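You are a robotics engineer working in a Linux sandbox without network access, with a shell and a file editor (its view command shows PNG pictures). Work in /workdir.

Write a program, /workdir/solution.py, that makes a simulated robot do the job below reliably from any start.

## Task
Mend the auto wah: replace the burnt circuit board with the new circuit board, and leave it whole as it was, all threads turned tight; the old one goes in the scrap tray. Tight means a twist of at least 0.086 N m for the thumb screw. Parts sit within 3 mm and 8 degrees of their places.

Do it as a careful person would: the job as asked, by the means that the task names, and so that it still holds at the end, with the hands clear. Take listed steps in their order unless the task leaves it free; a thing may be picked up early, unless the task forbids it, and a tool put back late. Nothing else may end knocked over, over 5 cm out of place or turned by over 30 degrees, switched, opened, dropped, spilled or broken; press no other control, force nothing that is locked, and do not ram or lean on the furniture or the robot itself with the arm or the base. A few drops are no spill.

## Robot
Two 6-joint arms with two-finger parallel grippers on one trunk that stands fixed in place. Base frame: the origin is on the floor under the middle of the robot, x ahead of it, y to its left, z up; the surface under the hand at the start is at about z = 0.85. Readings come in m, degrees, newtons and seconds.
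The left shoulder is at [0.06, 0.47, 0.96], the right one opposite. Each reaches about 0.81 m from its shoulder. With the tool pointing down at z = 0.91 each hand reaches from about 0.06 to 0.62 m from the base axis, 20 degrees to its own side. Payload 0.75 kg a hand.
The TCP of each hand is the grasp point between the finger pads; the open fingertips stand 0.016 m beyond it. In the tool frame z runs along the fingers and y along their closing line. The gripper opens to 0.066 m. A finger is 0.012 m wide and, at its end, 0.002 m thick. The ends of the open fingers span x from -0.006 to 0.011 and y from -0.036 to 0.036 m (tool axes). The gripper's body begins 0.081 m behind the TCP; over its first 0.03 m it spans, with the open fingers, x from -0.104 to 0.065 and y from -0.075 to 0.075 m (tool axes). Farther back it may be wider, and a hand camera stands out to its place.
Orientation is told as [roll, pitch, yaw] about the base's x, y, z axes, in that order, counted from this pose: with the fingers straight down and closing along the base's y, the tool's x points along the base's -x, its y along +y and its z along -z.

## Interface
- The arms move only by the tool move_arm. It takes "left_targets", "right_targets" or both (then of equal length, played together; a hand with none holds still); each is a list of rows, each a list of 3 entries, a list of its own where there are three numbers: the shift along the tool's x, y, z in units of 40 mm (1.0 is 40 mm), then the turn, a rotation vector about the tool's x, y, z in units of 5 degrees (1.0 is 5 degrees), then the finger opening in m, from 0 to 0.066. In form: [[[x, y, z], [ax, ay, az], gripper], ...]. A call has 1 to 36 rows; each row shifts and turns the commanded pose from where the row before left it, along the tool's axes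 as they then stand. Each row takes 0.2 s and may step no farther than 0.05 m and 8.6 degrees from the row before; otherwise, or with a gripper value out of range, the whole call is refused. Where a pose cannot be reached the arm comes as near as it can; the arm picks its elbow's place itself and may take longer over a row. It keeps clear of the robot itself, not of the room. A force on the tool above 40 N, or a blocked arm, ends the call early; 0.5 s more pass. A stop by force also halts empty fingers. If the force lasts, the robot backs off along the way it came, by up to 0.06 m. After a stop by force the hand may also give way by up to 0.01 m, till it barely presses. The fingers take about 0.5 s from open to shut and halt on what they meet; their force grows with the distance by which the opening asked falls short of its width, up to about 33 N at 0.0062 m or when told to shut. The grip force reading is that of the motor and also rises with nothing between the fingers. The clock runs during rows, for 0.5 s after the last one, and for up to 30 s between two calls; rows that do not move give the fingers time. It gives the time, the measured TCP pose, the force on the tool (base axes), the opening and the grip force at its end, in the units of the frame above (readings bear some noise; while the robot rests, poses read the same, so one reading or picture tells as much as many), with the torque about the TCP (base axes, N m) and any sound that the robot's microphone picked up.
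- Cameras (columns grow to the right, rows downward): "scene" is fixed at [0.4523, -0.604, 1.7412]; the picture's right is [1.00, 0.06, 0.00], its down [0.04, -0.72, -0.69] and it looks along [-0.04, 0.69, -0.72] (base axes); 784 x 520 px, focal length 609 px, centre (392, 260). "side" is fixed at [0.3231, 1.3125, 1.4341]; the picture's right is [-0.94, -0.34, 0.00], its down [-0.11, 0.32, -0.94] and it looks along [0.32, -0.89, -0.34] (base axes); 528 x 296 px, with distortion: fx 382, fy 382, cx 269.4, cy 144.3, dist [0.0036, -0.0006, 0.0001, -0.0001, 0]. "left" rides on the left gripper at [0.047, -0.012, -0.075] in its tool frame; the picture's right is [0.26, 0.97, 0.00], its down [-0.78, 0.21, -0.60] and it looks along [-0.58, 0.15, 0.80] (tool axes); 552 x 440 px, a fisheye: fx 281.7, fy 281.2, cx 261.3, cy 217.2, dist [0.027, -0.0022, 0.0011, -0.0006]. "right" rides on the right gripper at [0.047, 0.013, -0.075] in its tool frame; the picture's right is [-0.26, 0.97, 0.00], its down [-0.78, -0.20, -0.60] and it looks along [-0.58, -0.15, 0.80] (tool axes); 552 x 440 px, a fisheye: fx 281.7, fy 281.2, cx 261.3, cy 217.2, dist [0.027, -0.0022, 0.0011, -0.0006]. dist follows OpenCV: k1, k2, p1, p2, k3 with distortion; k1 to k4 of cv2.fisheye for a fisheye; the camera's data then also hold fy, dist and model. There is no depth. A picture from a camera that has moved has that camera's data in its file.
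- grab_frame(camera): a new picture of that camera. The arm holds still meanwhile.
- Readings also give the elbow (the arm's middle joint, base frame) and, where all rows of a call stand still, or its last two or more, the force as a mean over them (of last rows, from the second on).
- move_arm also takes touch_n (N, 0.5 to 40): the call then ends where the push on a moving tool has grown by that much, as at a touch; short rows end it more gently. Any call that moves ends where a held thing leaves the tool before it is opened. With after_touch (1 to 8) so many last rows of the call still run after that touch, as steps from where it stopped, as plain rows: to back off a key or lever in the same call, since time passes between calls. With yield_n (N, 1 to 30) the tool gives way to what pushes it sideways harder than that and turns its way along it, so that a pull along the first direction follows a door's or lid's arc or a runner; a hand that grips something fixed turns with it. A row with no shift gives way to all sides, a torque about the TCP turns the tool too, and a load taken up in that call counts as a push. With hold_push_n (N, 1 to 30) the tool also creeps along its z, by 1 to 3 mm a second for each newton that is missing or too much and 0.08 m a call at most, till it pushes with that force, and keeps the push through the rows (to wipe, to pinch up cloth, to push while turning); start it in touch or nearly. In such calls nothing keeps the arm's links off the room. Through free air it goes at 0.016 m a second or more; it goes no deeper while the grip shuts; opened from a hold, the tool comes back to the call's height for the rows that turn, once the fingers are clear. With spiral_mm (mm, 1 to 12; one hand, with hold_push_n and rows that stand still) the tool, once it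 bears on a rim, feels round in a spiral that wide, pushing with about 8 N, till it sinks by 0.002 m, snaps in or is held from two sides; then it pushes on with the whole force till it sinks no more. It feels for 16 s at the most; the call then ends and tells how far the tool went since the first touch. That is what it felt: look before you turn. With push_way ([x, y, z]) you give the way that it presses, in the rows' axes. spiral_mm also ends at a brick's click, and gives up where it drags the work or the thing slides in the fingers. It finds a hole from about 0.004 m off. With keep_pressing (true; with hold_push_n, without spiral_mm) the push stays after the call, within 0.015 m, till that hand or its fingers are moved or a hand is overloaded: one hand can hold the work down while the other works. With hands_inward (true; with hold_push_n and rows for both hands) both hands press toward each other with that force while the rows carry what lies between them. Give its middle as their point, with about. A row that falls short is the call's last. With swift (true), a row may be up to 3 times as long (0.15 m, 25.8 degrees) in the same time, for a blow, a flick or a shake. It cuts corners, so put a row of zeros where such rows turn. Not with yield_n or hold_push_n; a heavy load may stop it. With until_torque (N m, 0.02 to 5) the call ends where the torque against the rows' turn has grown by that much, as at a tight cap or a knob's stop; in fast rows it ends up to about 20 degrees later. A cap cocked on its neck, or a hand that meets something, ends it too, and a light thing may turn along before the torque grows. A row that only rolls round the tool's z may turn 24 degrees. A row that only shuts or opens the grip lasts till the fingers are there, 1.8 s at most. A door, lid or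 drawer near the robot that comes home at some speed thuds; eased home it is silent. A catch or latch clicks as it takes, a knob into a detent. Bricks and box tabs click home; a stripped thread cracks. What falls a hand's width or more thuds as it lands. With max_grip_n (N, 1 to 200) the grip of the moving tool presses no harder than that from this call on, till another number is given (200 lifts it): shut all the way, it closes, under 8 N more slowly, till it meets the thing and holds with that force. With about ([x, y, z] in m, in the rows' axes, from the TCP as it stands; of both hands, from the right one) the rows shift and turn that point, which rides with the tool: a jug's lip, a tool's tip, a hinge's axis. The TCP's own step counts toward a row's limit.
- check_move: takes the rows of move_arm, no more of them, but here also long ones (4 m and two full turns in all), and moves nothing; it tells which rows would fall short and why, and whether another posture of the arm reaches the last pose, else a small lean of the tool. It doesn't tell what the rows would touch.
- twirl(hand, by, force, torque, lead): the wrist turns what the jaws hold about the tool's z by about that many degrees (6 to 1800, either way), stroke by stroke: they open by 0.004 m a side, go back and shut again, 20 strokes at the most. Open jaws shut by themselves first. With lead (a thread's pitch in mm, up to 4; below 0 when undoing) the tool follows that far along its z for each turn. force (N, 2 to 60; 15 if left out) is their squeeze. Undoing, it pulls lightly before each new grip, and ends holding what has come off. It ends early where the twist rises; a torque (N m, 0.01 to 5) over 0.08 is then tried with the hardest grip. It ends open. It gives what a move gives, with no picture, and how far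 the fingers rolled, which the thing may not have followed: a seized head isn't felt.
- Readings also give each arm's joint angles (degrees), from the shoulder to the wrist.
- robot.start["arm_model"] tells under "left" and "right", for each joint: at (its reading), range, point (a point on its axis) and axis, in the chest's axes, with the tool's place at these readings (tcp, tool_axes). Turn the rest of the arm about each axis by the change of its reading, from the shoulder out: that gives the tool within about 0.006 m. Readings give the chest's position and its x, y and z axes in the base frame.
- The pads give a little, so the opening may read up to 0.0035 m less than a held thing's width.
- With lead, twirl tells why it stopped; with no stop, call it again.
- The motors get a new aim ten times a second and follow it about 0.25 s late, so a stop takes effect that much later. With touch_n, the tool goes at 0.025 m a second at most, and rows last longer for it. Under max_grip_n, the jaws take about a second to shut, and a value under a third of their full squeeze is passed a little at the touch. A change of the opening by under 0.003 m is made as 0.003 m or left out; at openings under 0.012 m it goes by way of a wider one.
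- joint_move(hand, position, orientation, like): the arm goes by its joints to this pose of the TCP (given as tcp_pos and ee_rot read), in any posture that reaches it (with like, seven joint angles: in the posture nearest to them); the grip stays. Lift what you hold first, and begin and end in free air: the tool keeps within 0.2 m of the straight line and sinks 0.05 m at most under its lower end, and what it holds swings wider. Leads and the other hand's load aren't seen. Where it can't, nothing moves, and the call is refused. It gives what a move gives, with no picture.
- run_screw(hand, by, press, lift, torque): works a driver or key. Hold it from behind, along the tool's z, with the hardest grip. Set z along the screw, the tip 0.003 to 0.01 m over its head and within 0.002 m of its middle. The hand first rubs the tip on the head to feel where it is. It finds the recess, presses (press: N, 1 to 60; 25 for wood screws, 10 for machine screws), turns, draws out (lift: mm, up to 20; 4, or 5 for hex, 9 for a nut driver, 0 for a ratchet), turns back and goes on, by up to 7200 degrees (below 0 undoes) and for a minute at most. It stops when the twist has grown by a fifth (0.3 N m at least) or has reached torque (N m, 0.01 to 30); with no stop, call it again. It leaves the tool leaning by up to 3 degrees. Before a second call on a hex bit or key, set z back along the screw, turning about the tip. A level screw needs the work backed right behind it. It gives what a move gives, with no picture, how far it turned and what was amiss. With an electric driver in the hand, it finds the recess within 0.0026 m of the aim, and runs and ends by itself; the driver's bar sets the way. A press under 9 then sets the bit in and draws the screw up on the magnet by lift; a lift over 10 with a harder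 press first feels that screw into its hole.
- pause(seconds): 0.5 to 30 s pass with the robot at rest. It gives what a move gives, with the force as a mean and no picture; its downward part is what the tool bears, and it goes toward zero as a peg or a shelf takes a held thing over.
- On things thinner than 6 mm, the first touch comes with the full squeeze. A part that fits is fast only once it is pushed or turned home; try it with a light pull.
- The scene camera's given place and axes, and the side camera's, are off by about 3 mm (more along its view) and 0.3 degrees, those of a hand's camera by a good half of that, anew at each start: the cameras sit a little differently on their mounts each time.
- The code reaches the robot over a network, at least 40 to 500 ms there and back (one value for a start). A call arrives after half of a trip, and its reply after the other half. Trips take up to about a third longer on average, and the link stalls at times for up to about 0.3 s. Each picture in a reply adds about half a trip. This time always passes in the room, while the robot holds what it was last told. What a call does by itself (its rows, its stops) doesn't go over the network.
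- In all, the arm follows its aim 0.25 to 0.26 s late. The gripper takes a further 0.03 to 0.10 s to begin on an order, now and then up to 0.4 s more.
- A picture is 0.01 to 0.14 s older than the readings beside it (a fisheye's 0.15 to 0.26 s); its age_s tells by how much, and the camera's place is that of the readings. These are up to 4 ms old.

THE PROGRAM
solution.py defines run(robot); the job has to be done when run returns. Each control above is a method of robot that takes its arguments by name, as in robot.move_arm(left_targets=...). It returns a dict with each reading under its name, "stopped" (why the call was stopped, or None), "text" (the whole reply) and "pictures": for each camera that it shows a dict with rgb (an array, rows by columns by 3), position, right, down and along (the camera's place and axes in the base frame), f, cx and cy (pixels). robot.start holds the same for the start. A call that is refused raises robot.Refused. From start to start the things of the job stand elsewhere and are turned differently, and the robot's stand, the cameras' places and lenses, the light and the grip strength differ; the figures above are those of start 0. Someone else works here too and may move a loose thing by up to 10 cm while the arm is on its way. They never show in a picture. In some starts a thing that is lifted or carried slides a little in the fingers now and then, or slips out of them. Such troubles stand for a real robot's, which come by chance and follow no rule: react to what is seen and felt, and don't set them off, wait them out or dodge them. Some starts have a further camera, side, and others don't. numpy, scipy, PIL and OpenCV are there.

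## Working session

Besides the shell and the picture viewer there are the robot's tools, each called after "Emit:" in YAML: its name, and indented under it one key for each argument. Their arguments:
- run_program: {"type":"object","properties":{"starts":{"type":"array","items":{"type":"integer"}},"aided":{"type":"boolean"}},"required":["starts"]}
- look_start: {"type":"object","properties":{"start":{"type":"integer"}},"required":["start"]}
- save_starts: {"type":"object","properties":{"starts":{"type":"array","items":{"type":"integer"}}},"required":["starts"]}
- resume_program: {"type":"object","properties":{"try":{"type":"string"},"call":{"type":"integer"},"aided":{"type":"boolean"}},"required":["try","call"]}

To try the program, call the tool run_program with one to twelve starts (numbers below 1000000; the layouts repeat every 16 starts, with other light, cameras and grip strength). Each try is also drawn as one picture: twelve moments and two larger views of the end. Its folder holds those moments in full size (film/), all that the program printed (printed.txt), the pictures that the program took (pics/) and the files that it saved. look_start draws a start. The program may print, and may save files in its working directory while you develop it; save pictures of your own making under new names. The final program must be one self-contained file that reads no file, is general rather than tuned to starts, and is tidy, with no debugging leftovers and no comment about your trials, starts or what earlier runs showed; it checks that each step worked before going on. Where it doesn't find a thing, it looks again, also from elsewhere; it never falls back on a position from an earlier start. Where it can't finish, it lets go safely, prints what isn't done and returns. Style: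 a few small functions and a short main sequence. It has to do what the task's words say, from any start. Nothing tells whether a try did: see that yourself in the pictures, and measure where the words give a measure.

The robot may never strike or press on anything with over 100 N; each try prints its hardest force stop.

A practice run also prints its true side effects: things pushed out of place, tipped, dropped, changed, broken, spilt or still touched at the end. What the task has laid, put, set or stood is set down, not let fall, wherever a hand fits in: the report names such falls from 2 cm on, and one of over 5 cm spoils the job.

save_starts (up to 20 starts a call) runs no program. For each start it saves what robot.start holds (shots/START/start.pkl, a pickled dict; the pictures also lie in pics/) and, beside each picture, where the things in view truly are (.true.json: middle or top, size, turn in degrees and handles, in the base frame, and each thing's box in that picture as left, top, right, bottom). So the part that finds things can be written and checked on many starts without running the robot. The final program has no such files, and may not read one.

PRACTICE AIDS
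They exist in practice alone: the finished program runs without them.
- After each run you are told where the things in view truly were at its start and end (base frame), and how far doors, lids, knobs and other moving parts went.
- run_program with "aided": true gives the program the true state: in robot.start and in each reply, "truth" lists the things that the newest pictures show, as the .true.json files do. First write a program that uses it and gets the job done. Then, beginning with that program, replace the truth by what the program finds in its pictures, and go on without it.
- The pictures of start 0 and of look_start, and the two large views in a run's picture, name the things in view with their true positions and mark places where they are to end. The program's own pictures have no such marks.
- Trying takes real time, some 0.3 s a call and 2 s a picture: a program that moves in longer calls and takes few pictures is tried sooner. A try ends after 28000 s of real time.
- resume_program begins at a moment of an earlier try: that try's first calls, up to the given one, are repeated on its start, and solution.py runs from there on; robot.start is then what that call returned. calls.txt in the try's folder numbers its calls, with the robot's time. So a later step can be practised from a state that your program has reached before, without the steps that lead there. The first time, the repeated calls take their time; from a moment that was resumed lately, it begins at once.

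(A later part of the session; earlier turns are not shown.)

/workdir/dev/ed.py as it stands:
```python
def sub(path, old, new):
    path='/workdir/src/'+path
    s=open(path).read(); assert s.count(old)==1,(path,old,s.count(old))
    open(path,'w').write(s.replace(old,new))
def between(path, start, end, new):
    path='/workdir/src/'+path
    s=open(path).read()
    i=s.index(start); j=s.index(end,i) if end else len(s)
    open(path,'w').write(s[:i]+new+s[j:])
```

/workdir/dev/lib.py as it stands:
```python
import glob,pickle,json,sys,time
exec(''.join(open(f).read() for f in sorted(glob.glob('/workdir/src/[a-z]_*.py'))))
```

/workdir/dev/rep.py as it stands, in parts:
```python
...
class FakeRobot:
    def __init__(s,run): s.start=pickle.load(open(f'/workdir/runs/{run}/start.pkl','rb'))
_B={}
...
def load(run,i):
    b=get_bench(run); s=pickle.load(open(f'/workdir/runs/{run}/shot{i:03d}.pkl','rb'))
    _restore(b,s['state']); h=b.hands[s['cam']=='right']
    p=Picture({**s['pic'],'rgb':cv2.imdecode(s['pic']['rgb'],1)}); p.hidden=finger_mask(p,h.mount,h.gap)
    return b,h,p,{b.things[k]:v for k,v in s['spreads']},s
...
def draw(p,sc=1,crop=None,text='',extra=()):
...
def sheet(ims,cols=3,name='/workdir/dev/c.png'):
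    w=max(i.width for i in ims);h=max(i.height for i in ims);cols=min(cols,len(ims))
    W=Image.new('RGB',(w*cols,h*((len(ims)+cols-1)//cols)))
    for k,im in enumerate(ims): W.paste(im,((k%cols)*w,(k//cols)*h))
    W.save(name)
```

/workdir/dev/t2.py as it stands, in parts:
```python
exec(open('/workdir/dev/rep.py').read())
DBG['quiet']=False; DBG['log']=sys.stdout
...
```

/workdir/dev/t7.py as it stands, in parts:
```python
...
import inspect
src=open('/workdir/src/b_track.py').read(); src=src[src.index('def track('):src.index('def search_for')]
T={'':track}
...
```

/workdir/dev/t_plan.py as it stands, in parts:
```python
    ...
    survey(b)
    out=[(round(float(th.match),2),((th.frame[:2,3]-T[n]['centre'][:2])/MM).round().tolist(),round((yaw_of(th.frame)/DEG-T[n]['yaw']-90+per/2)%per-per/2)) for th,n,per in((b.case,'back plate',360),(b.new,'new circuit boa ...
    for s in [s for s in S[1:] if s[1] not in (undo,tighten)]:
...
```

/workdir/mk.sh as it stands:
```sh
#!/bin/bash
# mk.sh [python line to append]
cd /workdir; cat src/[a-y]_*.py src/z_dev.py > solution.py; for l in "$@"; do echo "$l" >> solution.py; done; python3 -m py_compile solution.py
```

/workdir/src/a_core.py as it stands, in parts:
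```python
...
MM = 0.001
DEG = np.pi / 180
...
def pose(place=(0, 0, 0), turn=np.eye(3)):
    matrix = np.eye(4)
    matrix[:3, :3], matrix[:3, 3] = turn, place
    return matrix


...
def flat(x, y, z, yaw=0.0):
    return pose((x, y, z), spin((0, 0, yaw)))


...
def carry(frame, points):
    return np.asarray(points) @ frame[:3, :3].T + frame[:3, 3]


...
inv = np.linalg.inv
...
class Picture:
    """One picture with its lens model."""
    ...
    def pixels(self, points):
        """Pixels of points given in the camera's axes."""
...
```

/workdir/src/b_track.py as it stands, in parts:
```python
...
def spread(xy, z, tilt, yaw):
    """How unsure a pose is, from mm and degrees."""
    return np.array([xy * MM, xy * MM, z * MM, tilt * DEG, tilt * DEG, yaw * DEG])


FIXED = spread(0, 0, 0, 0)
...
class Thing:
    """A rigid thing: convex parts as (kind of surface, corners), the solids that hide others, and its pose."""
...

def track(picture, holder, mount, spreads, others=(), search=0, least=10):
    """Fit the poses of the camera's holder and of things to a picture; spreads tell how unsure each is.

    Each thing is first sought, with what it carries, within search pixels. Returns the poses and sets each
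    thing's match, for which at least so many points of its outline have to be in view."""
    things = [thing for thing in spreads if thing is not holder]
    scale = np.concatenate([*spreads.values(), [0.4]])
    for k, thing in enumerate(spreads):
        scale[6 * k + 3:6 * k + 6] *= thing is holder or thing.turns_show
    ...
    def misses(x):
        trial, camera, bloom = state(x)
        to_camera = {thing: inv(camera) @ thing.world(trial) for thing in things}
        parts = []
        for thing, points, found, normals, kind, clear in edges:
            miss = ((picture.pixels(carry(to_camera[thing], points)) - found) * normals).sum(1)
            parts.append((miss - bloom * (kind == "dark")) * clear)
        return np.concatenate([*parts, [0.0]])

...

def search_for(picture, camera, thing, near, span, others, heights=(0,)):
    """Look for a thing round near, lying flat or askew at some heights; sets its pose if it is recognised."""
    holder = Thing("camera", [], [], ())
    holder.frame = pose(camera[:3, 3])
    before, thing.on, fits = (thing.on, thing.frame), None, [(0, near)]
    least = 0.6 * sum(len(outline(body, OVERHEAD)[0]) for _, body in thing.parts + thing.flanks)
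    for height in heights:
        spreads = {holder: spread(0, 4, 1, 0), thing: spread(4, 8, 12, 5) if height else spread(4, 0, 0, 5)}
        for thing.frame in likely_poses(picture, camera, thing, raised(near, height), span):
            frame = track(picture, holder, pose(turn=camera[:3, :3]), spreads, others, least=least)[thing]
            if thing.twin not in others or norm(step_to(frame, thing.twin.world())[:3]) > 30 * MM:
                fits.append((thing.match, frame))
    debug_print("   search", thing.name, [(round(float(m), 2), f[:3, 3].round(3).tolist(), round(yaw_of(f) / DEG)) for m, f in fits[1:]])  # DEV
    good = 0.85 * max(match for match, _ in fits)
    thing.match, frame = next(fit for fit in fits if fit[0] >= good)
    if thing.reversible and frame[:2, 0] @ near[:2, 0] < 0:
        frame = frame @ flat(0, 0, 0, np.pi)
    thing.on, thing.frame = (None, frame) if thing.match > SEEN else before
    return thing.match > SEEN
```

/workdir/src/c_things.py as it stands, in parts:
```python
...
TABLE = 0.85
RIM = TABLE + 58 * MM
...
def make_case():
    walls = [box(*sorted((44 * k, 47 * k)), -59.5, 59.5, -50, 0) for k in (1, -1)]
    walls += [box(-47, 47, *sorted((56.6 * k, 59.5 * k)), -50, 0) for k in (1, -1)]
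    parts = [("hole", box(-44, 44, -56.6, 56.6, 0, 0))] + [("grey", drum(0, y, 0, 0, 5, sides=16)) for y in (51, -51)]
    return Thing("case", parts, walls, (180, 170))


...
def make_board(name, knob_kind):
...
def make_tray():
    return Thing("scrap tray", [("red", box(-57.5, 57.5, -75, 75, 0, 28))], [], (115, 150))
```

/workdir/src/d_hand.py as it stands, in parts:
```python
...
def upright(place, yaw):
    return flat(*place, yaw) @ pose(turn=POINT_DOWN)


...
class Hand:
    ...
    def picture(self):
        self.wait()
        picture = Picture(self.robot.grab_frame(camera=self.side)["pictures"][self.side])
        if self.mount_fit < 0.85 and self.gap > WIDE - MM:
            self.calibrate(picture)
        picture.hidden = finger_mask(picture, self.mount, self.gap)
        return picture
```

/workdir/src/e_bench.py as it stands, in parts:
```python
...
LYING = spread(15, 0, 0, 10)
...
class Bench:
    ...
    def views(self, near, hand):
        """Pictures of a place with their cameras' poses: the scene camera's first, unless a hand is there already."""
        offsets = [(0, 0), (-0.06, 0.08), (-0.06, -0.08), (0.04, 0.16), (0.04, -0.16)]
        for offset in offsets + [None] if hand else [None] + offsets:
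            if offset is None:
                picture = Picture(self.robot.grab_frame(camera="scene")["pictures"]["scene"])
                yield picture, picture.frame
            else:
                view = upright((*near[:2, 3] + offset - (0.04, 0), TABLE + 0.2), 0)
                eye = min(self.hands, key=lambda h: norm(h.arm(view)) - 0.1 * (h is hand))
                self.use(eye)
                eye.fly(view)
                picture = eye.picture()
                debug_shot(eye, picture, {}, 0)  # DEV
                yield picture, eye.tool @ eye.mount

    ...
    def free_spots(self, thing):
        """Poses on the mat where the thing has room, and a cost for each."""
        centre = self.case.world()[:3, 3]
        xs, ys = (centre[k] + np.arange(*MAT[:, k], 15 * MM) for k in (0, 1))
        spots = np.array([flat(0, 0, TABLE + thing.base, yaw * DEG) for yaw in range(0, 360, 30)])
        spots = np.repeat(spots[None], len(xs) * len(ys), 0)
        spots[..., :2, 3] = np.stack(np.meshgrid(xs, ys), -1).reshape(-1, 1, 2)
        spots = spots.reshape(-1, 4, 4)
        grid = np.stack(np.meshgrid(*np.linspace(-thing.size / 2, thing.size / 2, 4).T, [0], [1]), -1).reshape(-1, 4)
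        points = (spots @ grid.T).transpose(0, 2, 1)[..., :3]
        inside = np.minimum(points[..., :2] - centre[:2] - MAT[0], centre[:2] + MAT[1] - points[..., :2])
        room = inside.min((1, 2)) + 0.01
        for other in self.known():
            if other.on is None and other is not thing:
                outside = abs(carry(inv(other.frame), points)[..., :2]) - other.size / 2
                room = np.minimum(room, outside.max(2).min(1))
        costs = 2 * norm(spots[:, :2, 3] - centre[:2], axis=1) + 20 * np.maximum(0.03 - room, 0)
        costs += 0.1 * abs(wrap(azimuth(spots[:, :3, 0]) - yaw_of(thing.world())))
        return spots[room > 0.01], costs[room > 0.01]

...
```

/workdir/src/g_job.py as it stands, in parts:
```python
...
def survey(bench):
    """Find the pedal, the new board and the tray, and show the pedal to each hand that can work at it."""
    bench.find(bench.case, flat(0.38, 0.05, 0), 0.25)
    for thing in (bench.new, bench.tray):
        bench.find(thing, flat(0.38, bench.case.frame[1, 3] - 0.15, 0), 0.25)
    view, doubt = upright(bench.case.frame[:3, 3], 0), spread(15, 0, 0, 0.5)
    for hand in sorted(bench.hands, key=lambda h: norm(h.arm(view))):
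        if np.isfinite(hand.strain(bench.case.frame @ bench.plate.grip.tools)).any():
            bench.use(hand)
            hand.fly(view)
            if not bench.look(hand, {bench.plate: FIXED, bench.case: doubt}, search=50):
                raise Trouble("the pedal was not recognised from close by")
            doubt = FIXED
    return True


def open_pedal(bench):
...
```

```bash
cd /workdir; grep -E "search" runs/035_start93/log.txt | cut -c1-300; grep -A32 "STEP take off the back" runs/035_start93/log.txt | cut -c1-200 | tail -16; for d in runs/03[015]_*; do echo $d $(grep -m1 "search scrap" $d/log.txt | cut -c20-220) $(grep "TRUE scrap" $d/log.txt | tail -1| cut -c19-50); done
```

```text
   search pedal [(0.94, [0.414, -0.026, 0.908], 0), (0.94, [0.414, -0.026, 0.908], -179), (0.49, [0.319, -0.078, 0.908], 1), (0.22, [0.253, -0.146, 0.908], -28)]
   search new board [(0.91, [0.336, -0.164, 0.85], -178), (0.21, [0.358, -0.161, 0.85], 155), (0.18, [0.329, -0.14, 0.85], 113), (0.22, [0.335, -0.206, 0.85], -19)]
   search scrap tray [(0.97, [0.522, -0.203, 0.85], 13), (0.97, [0.522, -0.203, 0.85], -167), (0.36, [0.46, -0.216, 0.85], -167), (0.36, [0.46, -0.216, 0.85], 13)]
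   miss [-2.  -1.8 -3.6 -0.8  0.5 -0.3] bias [-0.   0.8  1.8 -0.2 -0.  -0.5] 
   glide -2.0,-1.8,-17.6/0.0 -2.2,-2.2,-15.8/1.2 1.0,-0.9,-8.4/-3.2 -0.3,0.4,-5.8/-3.0 0.2,0.7,-2.7/-3.0 -0.2,0.6,0.1/-3.3 rot [-0.4 -0.2  0.1]
   glide! 0.0,0.0,-20.0/0.0 -0.5,-0.2,-17.7/0.4 -1.1,-0.4,-17.0/2.4 -1.0,-0.9,-15.7/3.8 -0.9,-1.0,-14.1/4.9 -1.0,-1.0,-13.8/7.3 rot [-0.6  0.9  0. ]
   DOWN at [ 1.2  0.4  1.8  1.  -0.7 -0.1]
   miss [ 1.1  1.   0.4  0.2 -0.6  0. ] bias [ 0.3  1.2  2.  -0.1 -0.3 -0.5] 
   miss [ 0.8  0.8  0.8  0.2 -0.  -0.2] bias [ 0.6  1.4  2.2 -0.1 -0.3 -0.6] 
   LOOK 44 #356 right [ 2.1  0.2 -2.2 -2.7  1.3 -0.9] plate 0.96 [395.7, -269.4, 853.0] [0.0, 0.0, 88.8]
   TRUE back plate [0.392, -0.273, 0.857] 3.0 0 [0.85, 0.864]
   TRUE wah pedal case [0.409, -0.031, 0.883] -90.0 0 [0.858, 0.908]
=== STEP take out the battery #357 t=489
   PLAN battery right yaw 0 lean 16 to None [0.3171 0.1059 0.85  ] 90 cost 2.96
   miss [ 0.1  0.7  0.8 -0.1 -0.1 -0.1] bias [ 0.6  1.6  2.5 -0.1 -0.3 -0.6] 
   miss [-1.  -0.4  0.9 -0.   0.   0.1] bias [ 0.2  1.5  2.8 -0.1 -0.3 -0.6] 
   LOOK 45 #362 right [ 2.8  0.   0.2 -3.4 -0.9  1.7] battery 0.93 [-0.8, -15.6, 1.6] [0.0, 0.0, 0.1] | board 0.85 [0.0, -0.1, -24.0] [0.0, 0.0, 0.4] | case 0.92 [407.1, -24.1, 908.0] [0.0, 0.0, 0.5]
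   miss [-0.6  1.9  0.8  0.   0.3  0.4] bias [ 0.1  2.4  3.  -0.1 -0.2 -0.4] 
   miss [ 0.1  0.5 -1.6 -0.1  0.1 -0. ] bias [ 0.1  2.6  2.4 -0.2 -0.1 -0.4] 
runs/030_start60 y [(0.9, [0.471, -0.056, 0.85], 1), (0.9, [0.471, -0.056, 0.85], -179), (0.83, [0.473, -0.039, 0.85], 0), (0.81, [0.473, -0.039, 0.85], 180)]
runs/030_start61 y [(0.93, [0.493, -0.192, 0.85], -168), (0.93, [0.493, -0.192, 0.85], 12), (0.92, [0.495, -0.196, 0.85], 12), (0.92, [0.495, -0.196, 0.85], -168)] [0.498, -0.212, 0.864] -78.0 0
runs/030_start62 y [(0.92, [0.515, -0.073, 0.85], 150), (0.92, [0.515, -0.073, 0.85], -30), (0.71, [0.505, -0.091, 0.85], 150), (0.71, [0.505, -0.091, 0.85], -30)]
runs/030_start63 y [(0.92, [0.461, -0.139, 0.85], 4), (0.92, [0.461, -0.139, 0.85], -176), (0.76, [0.463, -0.151, 0.85], 4), (0.76, [0.463, -0.151, 0.85], -176)] [0.465, -0.144, 0.864] -86.0 0
runs/030_start64 y [(0.93, [0.453, -0.105, 0.85], -179), (0.93, [0.453, -0.105, 0.85], 1), (0.86, [0.452, -0.117, 0.85], -179), (0.86, [0.452, -0.117, 0.85], 1)] [0.46, -0.116, 0.864] -89.0 0 [
runs/030_start65 y [(0.93, [0.5, -0.063, 0.85], 178), (0.93, [0.5, -0.063, 0.85], -2), (0.48, [0.483, -0.086, 0.85], 88), (0.48, [0.483, -0.086, 0.85], -92)]
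runs/030_start66 y [(0.92, [0.449, -0.088, 0.85], -176), (0.92, [0.449, -0.088, 0.85], 4), (0.9, [0.448, -0.1, 0.85], 4), (0.9, [0.448, -0.1, 0.85], -176)] [0.453, -0.093, 0.864] -86.0 0
runs/030_start67 y [(0.96, [0.428, -0.111, 0.85], -162), (0.96, [0.428, -0.111, 0.85], 18), (0.47, [0.423, -0.139, 0.85], -72), (0.47, [0.423, -0.139, 0.85], 108)] [0.434, -0.112, 0.864] -72.0 0
runs/030_start68 y [(0.92, [0.496, -0.069, 0.85], 9), (0.92, [0.496, -0.069, 0.85], -171), (0.92, [0.497, -0.086, 0.85], 9), (0.92, [0.497, -0.086, 0.85], -171)]
runs/030_start69 y [(0.92, [0.502, -0.187, 0.85], 9), (0.92, [0.502, -0.187, 0.85], -171), (0.94, [0.502, -0.174, 0.85], 9), (0.94, [0.5, -0.174, 0.85], -171)] [0.506, -0.188, 0.864] -81.0 0
runs/030_start70 y [(0.87, [0.455, -0.201, 0.85], 0), (0.86, [0.457, -0.202, 0.85], -180), (0.52, [0.457, -0.226, 0.85], 0), (0.52, [0.457, -0.226, 0.85], -180)] [0.455, -0.208, 0.864] -90.0 0
runs/030_start71 y [(0.9, [0.441, -0.127, 0.85], 2), (0.9, [0.441, -0.127, 0.85], -178), (0.94, [0.44, -0.117, 0.85], -178), (0.94, [0.44, -0.117, 0.85], 2)] [0.443, -0.13, 0.864] -88.0 0 [
runs/031_start72 y [(0.92, [0.437, -0.062, 0.85], -12), (0.92, [0.437, -0.062, 0.85], 168), (0.43, [0.43, -0.096, 0.85], -12), (0.43, [0.43, -0.096, 0.85], 168)] [0.432, -0.071, 0.864] -102.0 0
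runs/031_start73 y [(0.96, [0.424, -0.013, 0.85], -5), (0.96, [0.424, -0.013, 0.85], 175), (0.42, [0.418, -0.053, 0.85], 175), (0.42, [0.418, -0.053, 0.85], -5)]
runs/031_start74 y [(0.94, [0.512, -0.129, 0.85], 9), (0.94, [0.512, -0.129, 0.85], -171), (0.37, [0.518, -0.185, 0.85], 8), (0.38, [0.518, -0.183, 0.85], -172)] [0.51, -0.138, 0.864] 98.0 0 [0
runs/031_start75 y [(0.92, [0.477, 0.039, 0.85], 89), (0.92, [0.477, 0.039, 0.85], -91), (0.91, [0.46, 0.038, 0.85], -91), (0.91, [0.46, 0.038, 0.85], 89)]
runs/031_start76 y [(0.86, [0.459, -0.043, 0.85], 2), (0.86, [0.459, -0.043, 0.85], -178), (0.86, [0.458, -0.027, 0.85], 2), (0.86, [0.458, -0.027, 0.85], -178)]
runs/031_start77 y [(0.93, [0.496, -0.206, 0.85], 12), (0.93, [0.496, -0.206, 0.85], -168), (0.76, [0.496, -0.221, 0.85], 12), (0.76, [0.496, -0.221, 0.85], -168)] [0.498, -0.212, 0.864] -78.0 0
runs/031_start78 y [(0.94, [0.507, -0.093, 0.85], 150), (0.94, [0.507, -0.093, 0.85], -30), (0.71, [0.516, -0.071, 0.85], -29), (0.71, [0.516, -0.071, 0.85], 151)] [0.51, -0.081, 0.864] -120.0 0
runs/031_start79 y [(0.92, [0.459, -0.135, 0.85], 4), (0.92, [0.459, -0.135, 0.85], -176), (0.9, [0.461, -0.148, 0.85], -176), (0.9, [0.461, -0.148, 0.85], 4)] [0.465, -0.144, 0.864] -86.0 0
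runs/031_start80 y [(0.94, [0.464, -0.117, 0.85], 1), (0.94, [0.464, -0.117, 0.85], -179), (0.94, [0.464, -0.104, 0.85], 1), (0.94, [0.464, -0.104, 0.85], -179)] [0.459, -0.117, 0.864] -89.0 0
runs/031_start81 y [(0.95, [0.507, -0.058, 0.85], -2), (0.95, [0.507, -0.058, 0.85], 178), (0.36, [0.504, -0.1, 0.85], 177), (0.36, [0.504, -0.1, 0.85], -3)]
runs/031_start82 y [(0.92, [0.45, -0.075, 0.85], 4), (0.92, [0.45, -0.075, 0.85], -176), (0.42, [0.451, -0.099, 0.85], -176), (0.42, [0.449, -0.099, 0.85], 4)] [0.453, -0.093, 0.864] -86.0 0
runs/031_start83 y [(0.93, [0.432, -0.099, 0.85], 18), (0.93, [0.432, -0.099, 0.85], -162), (0.44, [0.437, -0.122, 0.85], -161), (0.44, [0.437, -0.122, 0.85], 19)] [0.434, -0.112, 0.864] -72.0 0
runs/035_start84 y [(0.94, [0.499, -0.062, 0.85], 9), (0.94, [0.499, -0.062, 0.85], -171), (0.9, [0.501, -0.071, 0.85], 9), (0.9, [0.501, -0.071, 0.85], -171)]
runs/035_start85 y [(0.93, [0.504, -0.178, 0.85], 9), (0.92, [0.504, -0.178, 0.85], -171), (0.41, [0.508, -0.208, 0.85], 9), (0.41, [0.508, -0.208, 0.85], -171)] [0.506, -0.188, 0.864] -81.0 0
runs/035_start86 y [(0.82, [0.462, -0.194, 0.85], 0), (0.82, [0.462, -0.195, 0.85], -180), (0.81, [0.462, -0.199, 0.85], 0), (0.31, [0.459, -0.216, 0.85], -180)] [0.456, -0.207, 0.864] -90.0 0
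runs/035_start87 y [(0.93, [0.447, -0.123, 0.85], 2), (0.93, [0.447, -0.123, 0.85], -178), (0.36, [0.448, -0.156, 0.85], 2), (0.36, [0.448, -0.156, 0.85], -178)] [0.443, -0.13, 0.864] -88.0 0 [
runs/035_start88 y [(0.89, [0.436, -0.055, 0.85], 168), (0.9, [0.436, -0.055, 0.85], -12), (0.68, [0.43, -0.067, 0.85], 168), (0.68, [0.43, -0.067, 0.85], -12)]
runs/035_start89 y [(0.91, [0.412, -0.016, 0.85], -5), (0.91, [0.412, -0.016, 0.85], 175), (0.87, [0.41, -0.031, 0.85], 175), (0.87, [0.41, -0.031, 0.85], -5)]
runs/035_start90 y [(0.92, [0.515, -0.139, 0.85], 8), (0.92, [0.515, -0.139, 0.85], -172), (0.9, [0.519, -0.15, 0.85], 8), (0.9, [0.519, -0.15, 0.85], -172)] [0.51, -0.138, 0.864] 98.0 0 [0
runs/035_start91 y [(0.9, [0.474, 0.036, 0.85], 89), (0.9, [0.472, 0.036, 0.85], -91), (0.47, [0.49, 0.035, 0.85], -92), (0.48, [0.491, 0.035, 0.85], 89)]
runs/035_start92 y [(0.94, [0.467, -0.047, 0.85], 2), (0.93, [0.467, -0.047, 0.85], -178), (0.43, [0.468, -0.086, 0.85], 3), (0.43, [0.468, -0.086, 0.85], -177)]
runs/035_start93 y [(0.97, [0.522, -0.203, 0.85], 13), (0.97, [0.522, -0.203, 0.85], -167), (0.36, [0.46, -0.216, 0.85], -167), (0.36, [0.46, -0.216, 0.85], 13)] [0.507, -0.208, 0.864] -77.0 0
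runs/035_start94 y [(0.94, [0.514, -0.072, 0.85], 150), (0.94, [0.514, -0.072, 0.85], -30), (0.59, [0.49, -0.102, 0.85], -31), (0.59, [0.49, -0.102, 0.85], 149)] [0.51, -0.081, 0.864] -120.0 0
runs/035_start95 y [(0.92, [0.461, -0.14, 0.85], -176), (0.92, [0.461, -0.14, 0.85], 4), (0.9, [0.463, -0.153, 0.85], -176), (0.9, [0.463, -0.153, 0.85], 4)] [0.465, -0.144, 0.864] -86.0 0
```

```bash
cd /workdir; cat > dev/t3.py <<'E'
exec(open('/workdir/dev/rep.py').read())
src=open('/workdir/src/b_track.py').read()
i=src.index('def search_for')
exec(src[i:].replace('def search_for','def search_fixed').replace('holder: spread(0, 4, 1, 0)','holder: FIXED'))
res={}
for d in sorted(glob.glob('/workdir/runs/03[015]_*')):
    st=pickle.load(open(d+'/start.pkl','rb'))
    p=Picture(st['pictures']['scene']); tr={t['name']:t for t in st['truth']}
    case=tr.get('wah pedal case') or tr['back plate']
    for name,mk,near in (('back plate',make_lid,flat(0.38,0.05,RIM)),('new circuit board',lambda:make_board('new','yellow'),flat(0.38,case['centre'][1]-0.15,TABLE)),('scrap tray',make_tray,flat(0.38,case['centre'][1]-0.15,TABLE))):
        if name not in tr: continue
        c=make_case(); c.frame=flat(*case['centre'][:2],RIM)
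        for f in (search_for,search_fixed):
            t=mk(); ok=f(p,p.frame,t,near,0.25,[] if name=='back plate' else [c])
            res.setdefault((name,f.__name__),[]).append((*((t.frame[:2,3]-tr[name]['centre'][:2])/MM if ok else (np.nan,np.nan)),t.match,int(d[-2:])))
for k,v in res.items():
    v=np.array(v); print(k,len(v),'mean',np.nanmean(v[:,:3],0).round(2),'sd',np.nanstd(v[:,:2],0).round(1),'max',np.nanmax(abs(v[:,:2]),0).round(1),'min match',np.sort(v[:,2])[:5].round(2),v[np.argsort(v[:,2])[:5],3])
E
time python3 dev/t3.py
```

```text
('back plate', 'search_for') 36 mean [-0.35 -3.35  0.96] sd [4.2 5.5] max [ 9.7 22.3] min match [0.88 0.91 0.91 0.92 0.93] [62. 76. 60. 78. 74.]
('back plate', 'search_fixed') 36 mean [-0.79  1.4   0.95] sd [5.  6.8] max [15.7 19. ] min match [0.79 0.87 0.88 0.91 0.92] [93. 62. 85. 60. 78.]
('new circuit board', 'search_for') 36 mean [-0.71 -0.87  0.88] sd [3.9 4.3] max [ 9.6 13.5] min match [0.74 0.77 0.77 0.79 0.79] [83. 92. 82. 78. 74.]
('new circuit board', 'search_fixed') 36 mean [-0.97  1.01  0.87] sd [4.5 5.5] max [10.9 14.6] min match [0.74 0.74 0.75 0.77 0.79] [83. 82. 92. 78. 74.]
('scrap tray', 'search_for') 35 mean [-0.07  7.03  0.92] sd [5.8 6.1] max [24.3 20.3] min match [0.82 0.86 0.88 0.88 0.89] [86. 76. 70. 88. 60.]
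('scrap tray', 'search_fixed') 35 mean [-0.65  2.76  0.77] sd [4.6 5. ] max [16.5 14.9] min match [0.4  0.44 0.44 0.49 0.52] [61. 83. 94. 88. 86.]
real	1m52.881s
user	2m0.001s
sys	0m4.499s
```

```bash
cd /workdir; cat > dev/t4.py <<'E'
exec(open('/workdir/dev/rep.py').read())
src=open('/workdir/src/b_track.py').read()
i=src.index('def search_for')
exec(src[i:].replace('def search_for','def search_fixed').replace('holder: spread(0, 4, 1, 0)','holder: FIXED'))
ims=[]
for d in ('035_start93','035_start94','035_start88','031_start83'):
    st=pickle.load(open('/workdir/runs/'+d+'/start.pkl','rb'))
    p=Picture(st['pictures']['scene']); tr={t['name']:t for t in st['truth']}
    t=make_tray(); T=tr['scrap tray']; print(T)
    t.frame=flat(*T['centre'][:2],TABLE,(T['yaw']+90)*DEG)
    h=Thing('c',[],[],()); h.frame=pose(p.frame[:3,3])
    t.frame=track(p,h,pose(turn=p.frame[:3,:3]),{h:FIXED,t:LYING},[],16)[t]
    u,v=p.pixels(carry(inv(p.frame),t.frame[:3,3])).astype(int)
    ims.append(draw(p,6,(u-60,v-50,u+60,v+35),'%s %.2f'%(d,t.match),p.pixels(carry(inv(p.frame)@t.frame,t.parts[0][1]))))
sheet(ims,2)
E
python3 dev/t4.py
```

```text
{'name': 'scrap tray', 'centre': [0.497, -0.212, 0.864], 'size': [0.15, 0.115, 0.028], 'yaw': -78.0, 'tilt': 0, 'foot_top_z': [0.85, 0.878]}
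{'name': 'scrap tray', 'centre': [0.51, -0.081, 0.864], 'size': [0.15, 0.115, 0.028], 'yaw': -120.0, 'tilt': 0, 'foot_top_z': [0.85, 0.878]}
{'name': 'scrap tray', 'centre': [0.432, -0.071, 0.864], 'size': [0.15, 0.115, 0.028], 'yaw': -102.0, 'tilt': 0, 'foot_top_z': [0.85, 0.878]}
{'name': 'scrap tray', 'centre': [0.434, -0.112, 0.864], 'size': [0.15, 0.115, 0.028], 'yaw': -72.0, 'tilt': 0, 'foot_top_z': [0.85, 0.878]}
```

View /workdir/dev/c.png

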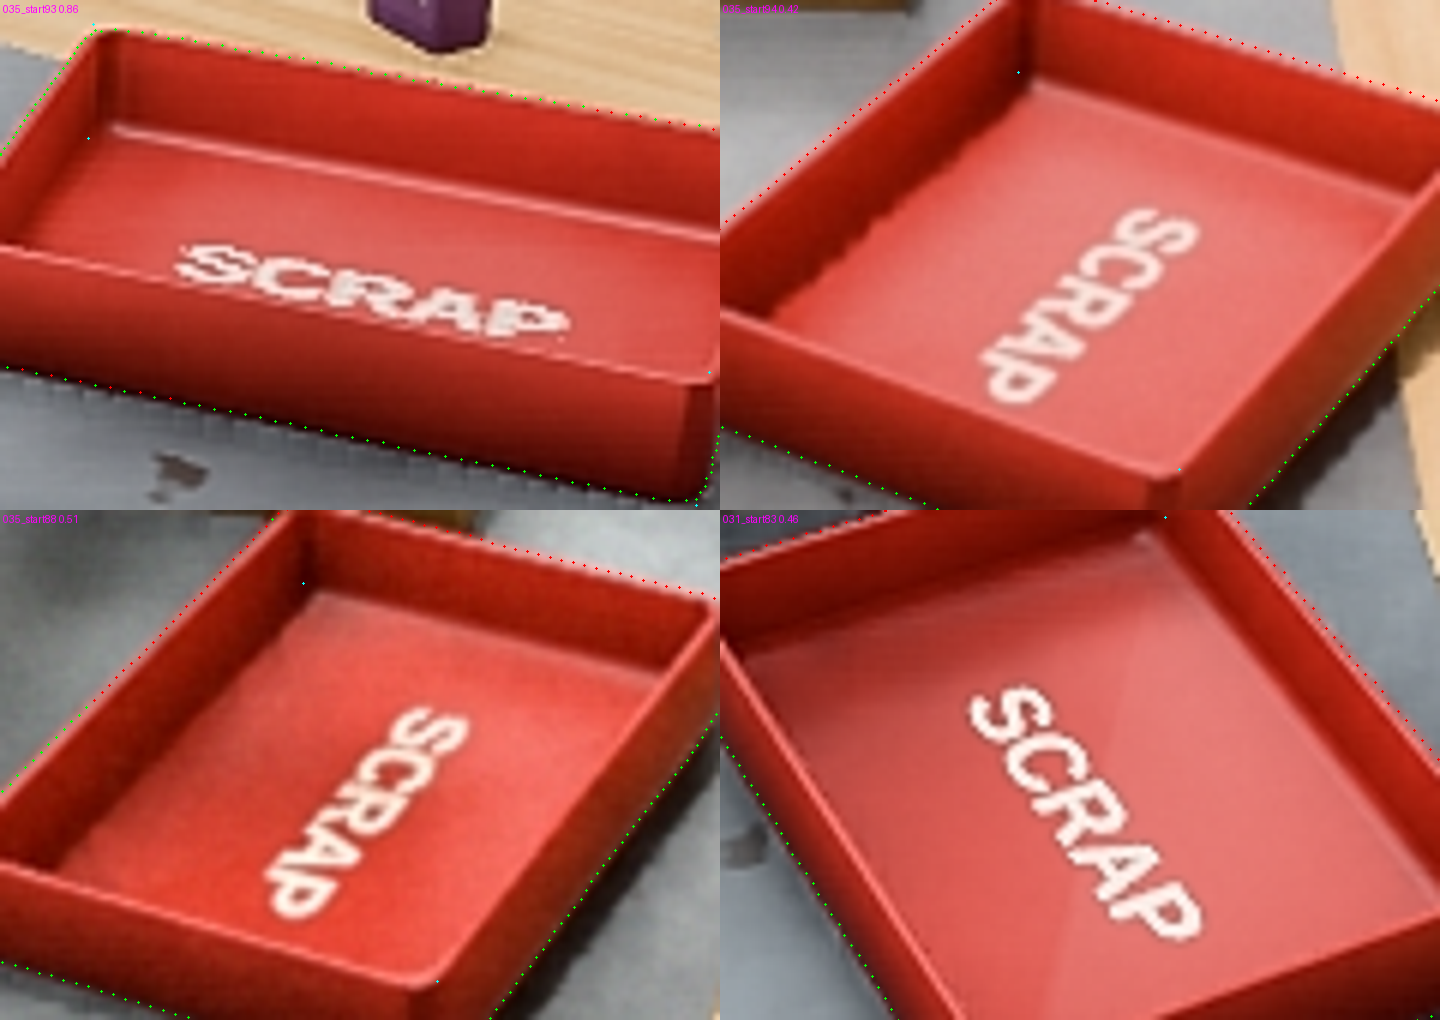

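```bash
cd /workdir; cat dev/t_plan.py; grep -h "PLAN.*to None" runs/035_*/log.txt | cut -c1-110
```

```text
exec(open('/workdir/dev/lib.py').read())
def debug_print(*a):
    if a[0].startswith('   PLAN') and len(sys.argv)>1: print(*a)
def move(b,t,seat=None):
    h,g,onto,f=b.plan(t,seat);t.on,t.frame=onto and onto.on,f; N.append(h.side[0]+t.name.split()[0]+('>' if onto else ''))
    return True
class R: Refused=KeyError
for i in range(16):
    r=R();r.start=pickle.load(open(f'/workdir/shots/{i}/start.pkl','rb')); N=[]
    T=json.load(open(f'/workdir/shots/{i}/pics/000_scene.true.json'))['things']; T={t['name']:t for t in T}
    r.grab_frame=lambda camera:r.start
    b=Bench(r);S=steps(b);t0=time.time()
    for h in b.hands: h.fly=h.park=lambda *a:None
    b.look=lambda *a,**k:True
    survey(b)
    out=[(round(float(th.match),2),((th.frame[:2,3]-T[n]['centre'][:2])/MM).round().tolist(),round((yaw_of(th.frame)/DEG-T[n]['yaw']-90+per/2)%per-per/2)) for th,n,per in((b.case,'back plate',360),(b.new,'new circuit board',360),(b.tray,'scrap tray',180))]
    for s in [s for s in S[1:] if s[1] not in (undo,tighten)]:
        if not attempt(b,*s[1:]): print('FAIL',s[0])
    print(i,out,' '.join(N),'%.1fs'%(time.time()-t0))
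   PLAN back plate left yaw 0 lean 0 to None [0.4097 0.2931 0.853 ] 0 cost 0.35
   PLAN battery left yaw 0 lean 0 to None [0.5147 0.2631 0.85  ] 0 cost 0.37
   PLAN burnt board left yaw 90 lean 0 to None [0.5147 0.3681 0.85  ] 0 cost 11.65
   PLAN burnt board left yaw 90 lean -4 to None [ 0.3347 -0.0519  0.85  ] 0 cost 3.05
   PLAN back plate left yaw 0 lean 8 to None [0.4112 0.1943 0.853 ] 0 cost 1.31
   PLAN battery left yaw 0 lean 12 to None [0.5162 0.1643 0.85  ] 0 cost 1.99
   PLAN back plate left yaw 0 lean 12 to None [0.3582 0.1427 0.853 ] 0 cost 2.32
   PLAN battery right yaw 0 lean 0 to None [ 0.3432 -0.1723  0.85  ] 0 cost 0.45
   PLAN back plate left yaw 0 lean 0 to None [0.3598 0.2403 0.853 ] 0 cost 0.35
   PLAN battery left yaw 0 lean 0 to None [0.4648 0.2103 0.85  ] 0 cost 0.38
   PLAN new board right yaw 90 lean 0 to None [ 0.2848 -0.0747  0.85  ] 0 cost 2.93
   PLAN back plate left yaw 0 lean 0 to None [0.3632 0.293  0.853 ] 0 cost 0.35
   PLAN battery left yaw 0 lean 0 to None [0.4682 0.263  0.85  ] 0 cost 0.42
   PLAN back plate left yaw 0 lean 0 to None [0.3645 0.3483 0.853 ] 0 cost 0.35
   PLAN battery left yaw 0 lean 0 to None [0.4695 0.3183 0.85  ] 0 cost 0.38
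   PLAN back plate left yaw 0 lean 12 to None [0.411  0.1928 0.853 ] 0 cost 1.46
   PLAN battery left yaw 0 lean 12 to None [0.516  0.1628 0.85  ] 0 cost 2.28
   PLAN back plate left yaw 0 lean 0 to None [0.4086 0.3425 0.853 ] 0 cost 0.35
   PLAN battery left yaw 0 lean 0 to None [0.3336 0.0275 0.85  ] 0 cost 0.38
   PLAN new board right yaw 90 lean 0 to None [ 0.3336 -0.0625  0.85  ] 0 cost 3.13
   PLAN back plate left yaw 0 lean 0 to None [0.4087 0.3477 0.853 ] 0 cost 0.35
   PLAN battery left yaw 0 lean 0 to None [0.5137 0.3177 0.85  ] 0 cost 0.38
   PLAN back plate right yaw 0 lean 8 to None [ 0.3921 -0.2691  0.853 ] 90 cost 1.52
   PLAN battery right yaw 0 lean 16 to None [0.3171 0.1059 0.85  ] 90 cost 2.96
   PLAN back plate left yaw 0 lean 0 to None [0.413  0.2968 0.853 ] 0 cost 0.35
   PLAN battery left yaw 0 lean 0 to None [0.518  0.2668 0.85  ] 0 cost 0.39
   PLAN burnt board left yaw 90 lean 0 to None [0.518  0.3718 0.85  ] 0 cost 11.66
   PLAN burnt board left yaw 90 lean -4 to None [ 0.353  -0.0182  0.85  ] 90 cost 3.19
   PLAN back plate left yaw 0 lean 0 to None [0.4081 0.2417 0.853 ] 0 cost 0.35
   PLAN battery left yaw 0 lean 0 to None [0.5131 0.2117 0.85  ] 0 cost 0.40
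```

```bash
cd /workdir; cat > dev/t3.py <<'E'
exec(open('/workdir/dev/rep.py').read())
src=open('/workdir/src/b_track.py').read()
i=src.index('def track')
exec(src[i:].replace('holder: spread(0, 4, 1, 0)','holder: FIXED').replace('(kind == "dark")','(kind in ("dark", "red"))'))
from multiprocessing import Pool
def one(d):
    st=pickle.load(open(d+'/start.pkl','rb'))
    p=Picture(st['pictures']['scene']); tr={t['name']:t for t in st['truth']}
    case=tr.get('wah pedal case') or tr['back plate']; out=[]
    for name,mk,near in (('back plate',make_lid,flat(0.38,0.05,RIM)),('new circuit board',lambda:make_board('new','yellow'),flat(0.38,case['centre'][1]-0.15,TABLE)),('scrap tray',make_tray,flat(0.38,case['centre'][1]-0.15,TABLE))):
        c=make_case(); c.frame=flat(*case['centre'][:2],RIM)
        t=mk(); ok=name in tr and search_for(p,p.frame,t,near,0.25,[] if name=='back plate' else [c])
        out.append((*((t.frame[:2,3]-tr[name]['centre'][:2])/MM if ok else (np.nan,np.nan)),t.match))
    return out
cv2.setNumThreads(1)
ds=[d for d in sorted(glob.glob('/workdir/runs/03[015]_*'))]
v=np.array([one(d) for d in ds])
for k in range(3):
    r=v[:,k,:2]-v[:,0,:2]*(k>0)
    print(k,'mean',np.nanmean(r,0).round(1),'sd',np.nanstd(r,0).round(1),'max',np.nanmax(abs(r),0).round(1),'match',np.sort(v[:,k,2])[:6].round(2))
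E
time python3 dev/t3.py; nproc
```

```text
0 mean [-0.8  1.4] sd [5.  6.8] max [15.7 19. ] match [0.79 0.87 0.88 0.91 0.92 0.92]
1 mean [-0.2 -0.4] sd [1.  1.8] max [4.8 4.4] match [0.74 0.74 0.75 0.77 0.79 0.8 ]
2 mean [-0.3  1. ] sd [1.4 2.4] max [3.4 6.3] match [0.   0.77 0.87 0.87 0.88 0.89]
2
real	1m3.018s
user	1m2.257s
sys	0m0.904s
```

```bash
cd /workdir; cat > dev/e1.py <<'E'
exec(open('/workdir/dev/ed.py').read())
sub('b_track.py','(kind == "dark")','(kind in ("dark", "red"))')
sub('b_track.py','''    for height in heights:
        spreads = {holder: spread(0, 4, 1, 0), thing:''','''    sway = spread(0, 4, 1, 0) if picture.fisheye else FIXED
    for height in heights:
        spreads = {holder: sway, thing:''')
sub('e_bench.py','thing.size / 2, 4).T','thing.size / 2, 6).T')
sub('g_job.py','''    view, doubt = upright(bench.case.frame[:3, 3], 0), spread(15, 0, 0, 0.5)
''','''    afar = bench.case.frame[:3, 3]
    view, doubt = upright(afar, 0), spread(15, 0, 0, 0.5)
''')
sub('g_job.py','''            doubt = FIXED
''','''            doubt = FIXED
    for thing in (bench.new, bench.tray):   # from afar they seemed off by as much as the pedal did
        thing.frame = pose(bench.case.frame[:3, 3] - afar) @ thing.frame
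''')
E
python3 dev/e1.py; grep -n "fisheye" src/*.py; python3 - <<'E'
import pickle
s=pickle.load(open('/workdir/runs/035_start93/start.pkl','rb'));print(type(s['pictures']['left']['dist']))
E
time python3 dev/t_plan.py
```

```text
src/a_core.py:84:        self.fisheye = data["dist"] if data.get("model") == "fisheye" else None
src/a_core.py:91:        if self.fisheye is None:
src/a_core.py:95:        bent = angle * np.polyval([*self.fisheye[::-1], 1], np.minimum(angle, 1.4) ** 2)
src/a_core.py:101:        if self.fisheye is not None:
src/b_track.py:153:    sway = spread(0, 4, 1, 0) if picture.fisheye else FIXED
src/e_bench.py:139:            heights = PERCHES if hand and thing.grip and picture.fisheye is not None else (0,)
<class 'numpy.ndarray'>
0 [(0.0, [-2.0, -0.0], 0), (0.96, [-3.0, 1.0], 0), (0.89, [-2.0, 2.0], 0)] lthumb> lthumb> lback lbattery rburnt> rnew lnew> lbattery> lback> lthumb> lthumb> 2.8s
1 [(0.0, [4.0, 1.0], 0), (0.81, [4.0, 3.0], -1), (0.96, [2.0, -2.0], 0)] lthumb> lthumb> lback lbattery lburnt lnew> lbattery> lback> lthumb> lthumb> lburnt rburnt> 3.1s
2 [(0.0, [-5.0, -1.0], 0), (0.87, [-4.0, -1.0], 0), (0.79, [-4.0, 1.0], 0)] lthumb> lthumb> lback lbattery lburnt rnew lnew> lbattery> lback> lthumb> lthumb> lburnt rburnt> 3.2s
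3 [(0.0, [6.0, 0.0], 0), (0.62, [5.0, 0.0], 0), (0.93, [6.0, 1.0], 0)] lthumb> lthumb> lback lbattery rburnt> lnew> lbattery> lback> lthumb> lthumb> 2.8s
4 [(0.0, [3.0, -3.0], 0), (0.91, [5.0, -2.0], 0), (0.93, [2.0, 0.0], 1)] lthumb> lthumb> lback lbattery lburnt lnew> lbattery> lback> lthumb> lthumb> lburnt rburnt> 2.9s
5 [(0.0, [4.0, 5.0], 0), (0.93, [3.0, 6.0], 0), (0.92, [3.0, 8.0], 0)] lthumb> rthumb> lback lbattery rburnt> rnew> lbattery> lback> lthumb> rthumb> 2.9s
6 [(0.0, [-4.0, 3.0], 0), (0.88, [-2.0, 2.0], 0), (0.94, [-4.0, 5.0], 1)] lthumb> rthumb> lback rbattery rburnt> rnew> rbattery> lback> lthumb> rthumb> 2.7s
7 [(0.0, [-2.0, 3.0], 0), (0.84, [-3.0, 5.0], 0), (0.96, [-3.0, 1.0], 0)] lthumb> lthumb> lback lbattery lburnt rnew> lbattery> lback> lthumb> lthumb> rburnt> 2.9s
8 [(0.0, [3.0, -4.0], 0), (0.92, [3.0, -4.0], 0), (0.92, [2.0, -2.0], 0)] lthumb> lthumb> lback lbattery lburnt> lnew> lbattery> lback> lthumb> lthumb> 2.7s
9 [(0.0, [-3.0, 1.0], 0), (0.77, [-4.0, 1.0], 0), (0.94, [-4.0, 2.0], 0)] lthumb> lthumb> lback lbattery lburnt> lnew> lbattery> lback> lthumb> lthumb> 2.8s
10 [(0.0, [6.0, 3.0], 0), (0.91, [7.0, 4.0], 1), (0.93, [6.0, 6.0], 0)] lthumb> rthumb> lback lbattery rburnt> rnew> lbattery> lback> lthumb> rthumb> 2.9s
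11 [(0.0, [3.0, -6.0], 0), (0.9, [3.0, -6.0], 0), (0.92, [1.0, -3.0], 1)] lthumb> lthumb> lback lbattery lburnt> rnew lnew> lbattery> lback> lthumb> lthumb> 3.0s
12 [(0.0, [4.0, -5.0], 0), (0.88, [3.0, -5.0], 0), (0.96, [1.0, -3.0], 1)] lthumb> lthumb> lback lbattery lburnt lnew> lbattery> lback> lthumb> lthumb> rburnt> 3.0s
13 [(0.0, [0.0, -7.0], -1), (0.96, [-1.0, -7.0], 0), (0.91, [-1.0, -8.0], 0)] lthumb> rthumb> rback rbattery rburnt> rnew> rbattery> rback> lthumb> rthumb> 2.8s
14 [(0.0, [-0.0, 5.0], 0), (0.87, [-0.0, 5.0], 0), (0.93, [-0.0, 6.0], 0)] lthumb> lthumb> lback lbattery lburnt lnew> lbattery> lback> lthumb> lthumb> rburnt> 3.0s
15 [(0.0, [-7.0, 5.0], 0), (0.89, [-6.0, 3.0], 0), (0.93, [-7.0, 4.0], 0)] lthumb> lthumb> lback lbattery lburnt lnew> lbattery> lback> lthumb> lthumb> lburnt rburnt> 3.1s
real	0m47.874s
user	0m48.419s
sys	0m2.213s
```

```bash
cd /workdir; cat > dev/e1.py <<'E'
exec(open('/workdir/dev/ed.py').read())
sub('b_track.py','sway = spread(0, 4, 1, 0) if picture.fisheye else FIXED','sway = FIXED if picture.fisheye is None else spread(0, 4, 1, 0)')
E
python3 dev/e1.py; cat > dev/t4.py <<'E'
exec(open('/workdir/dev/rep.py').read())
ims=[]
for f in ('shots/3','runs/031_start83','runs/030_start67','runs/035_start92'):
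    st=pickle.load(open('/workdir/'+f+'/start.pkl','rb'))
    p=Picture(st['pictures']['scene'])
    t=make_board('new','yellow'); search_for(p,p.frame,t,flat(0.38,-0.1,TABLE),0.25,[])
    h=Thing('c',[],[],()); h.frame=pose(p.frame[:3,3]); m=t.match
    track(p,h,pose(turn=p.frame[:3,:3]),{h:FIXED,t:FIXED},[],0)
    u,v=p.pixels(carry(inv(p.frame),t.frame[:3,3])).astype(int)
    ims.append(draw(p,6,(u-60,v-40,u+60,v+40),'%s %.2f %.2f'%(f,m,t.match)))
sheet(ims,2)
E
python3 dev/t4.py
```

```text
(no output)
```

View /workdir/dev/c.png

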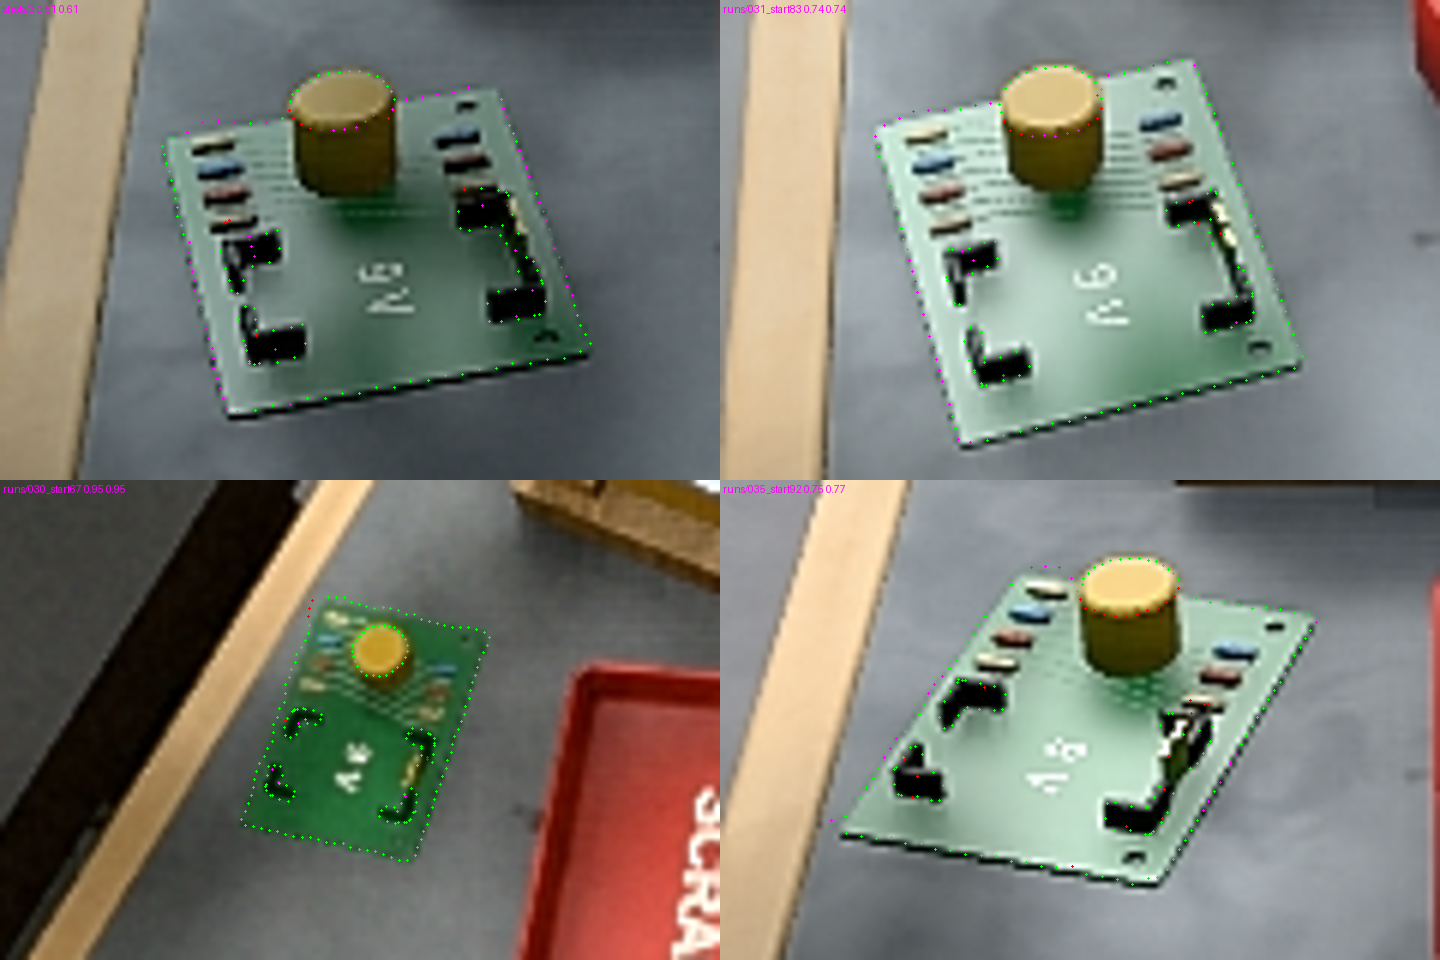

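```bash
cd /workdir; ./mk.sh "STOP='undo the first'" "_sf = search_for" "def search_for(picture, camera, thing, *a): return (picture.fisheye is not None or (thing.name == 'pedal' and DBG['bench'].robot.start['truth'][0]['centre'][0] > 0.33)) and _sf(picture, camera, thing, *a)" "_sv = survey" "def survey(b):" "    r = _sv(b); print([(t.name, t.frame[:3,3].round(3).tolist(), round(yaw_of(t.frame)/DEG) - 90) for t in (b.case, b.new, b.tray)]); return r"
```

```text
(no output)
```

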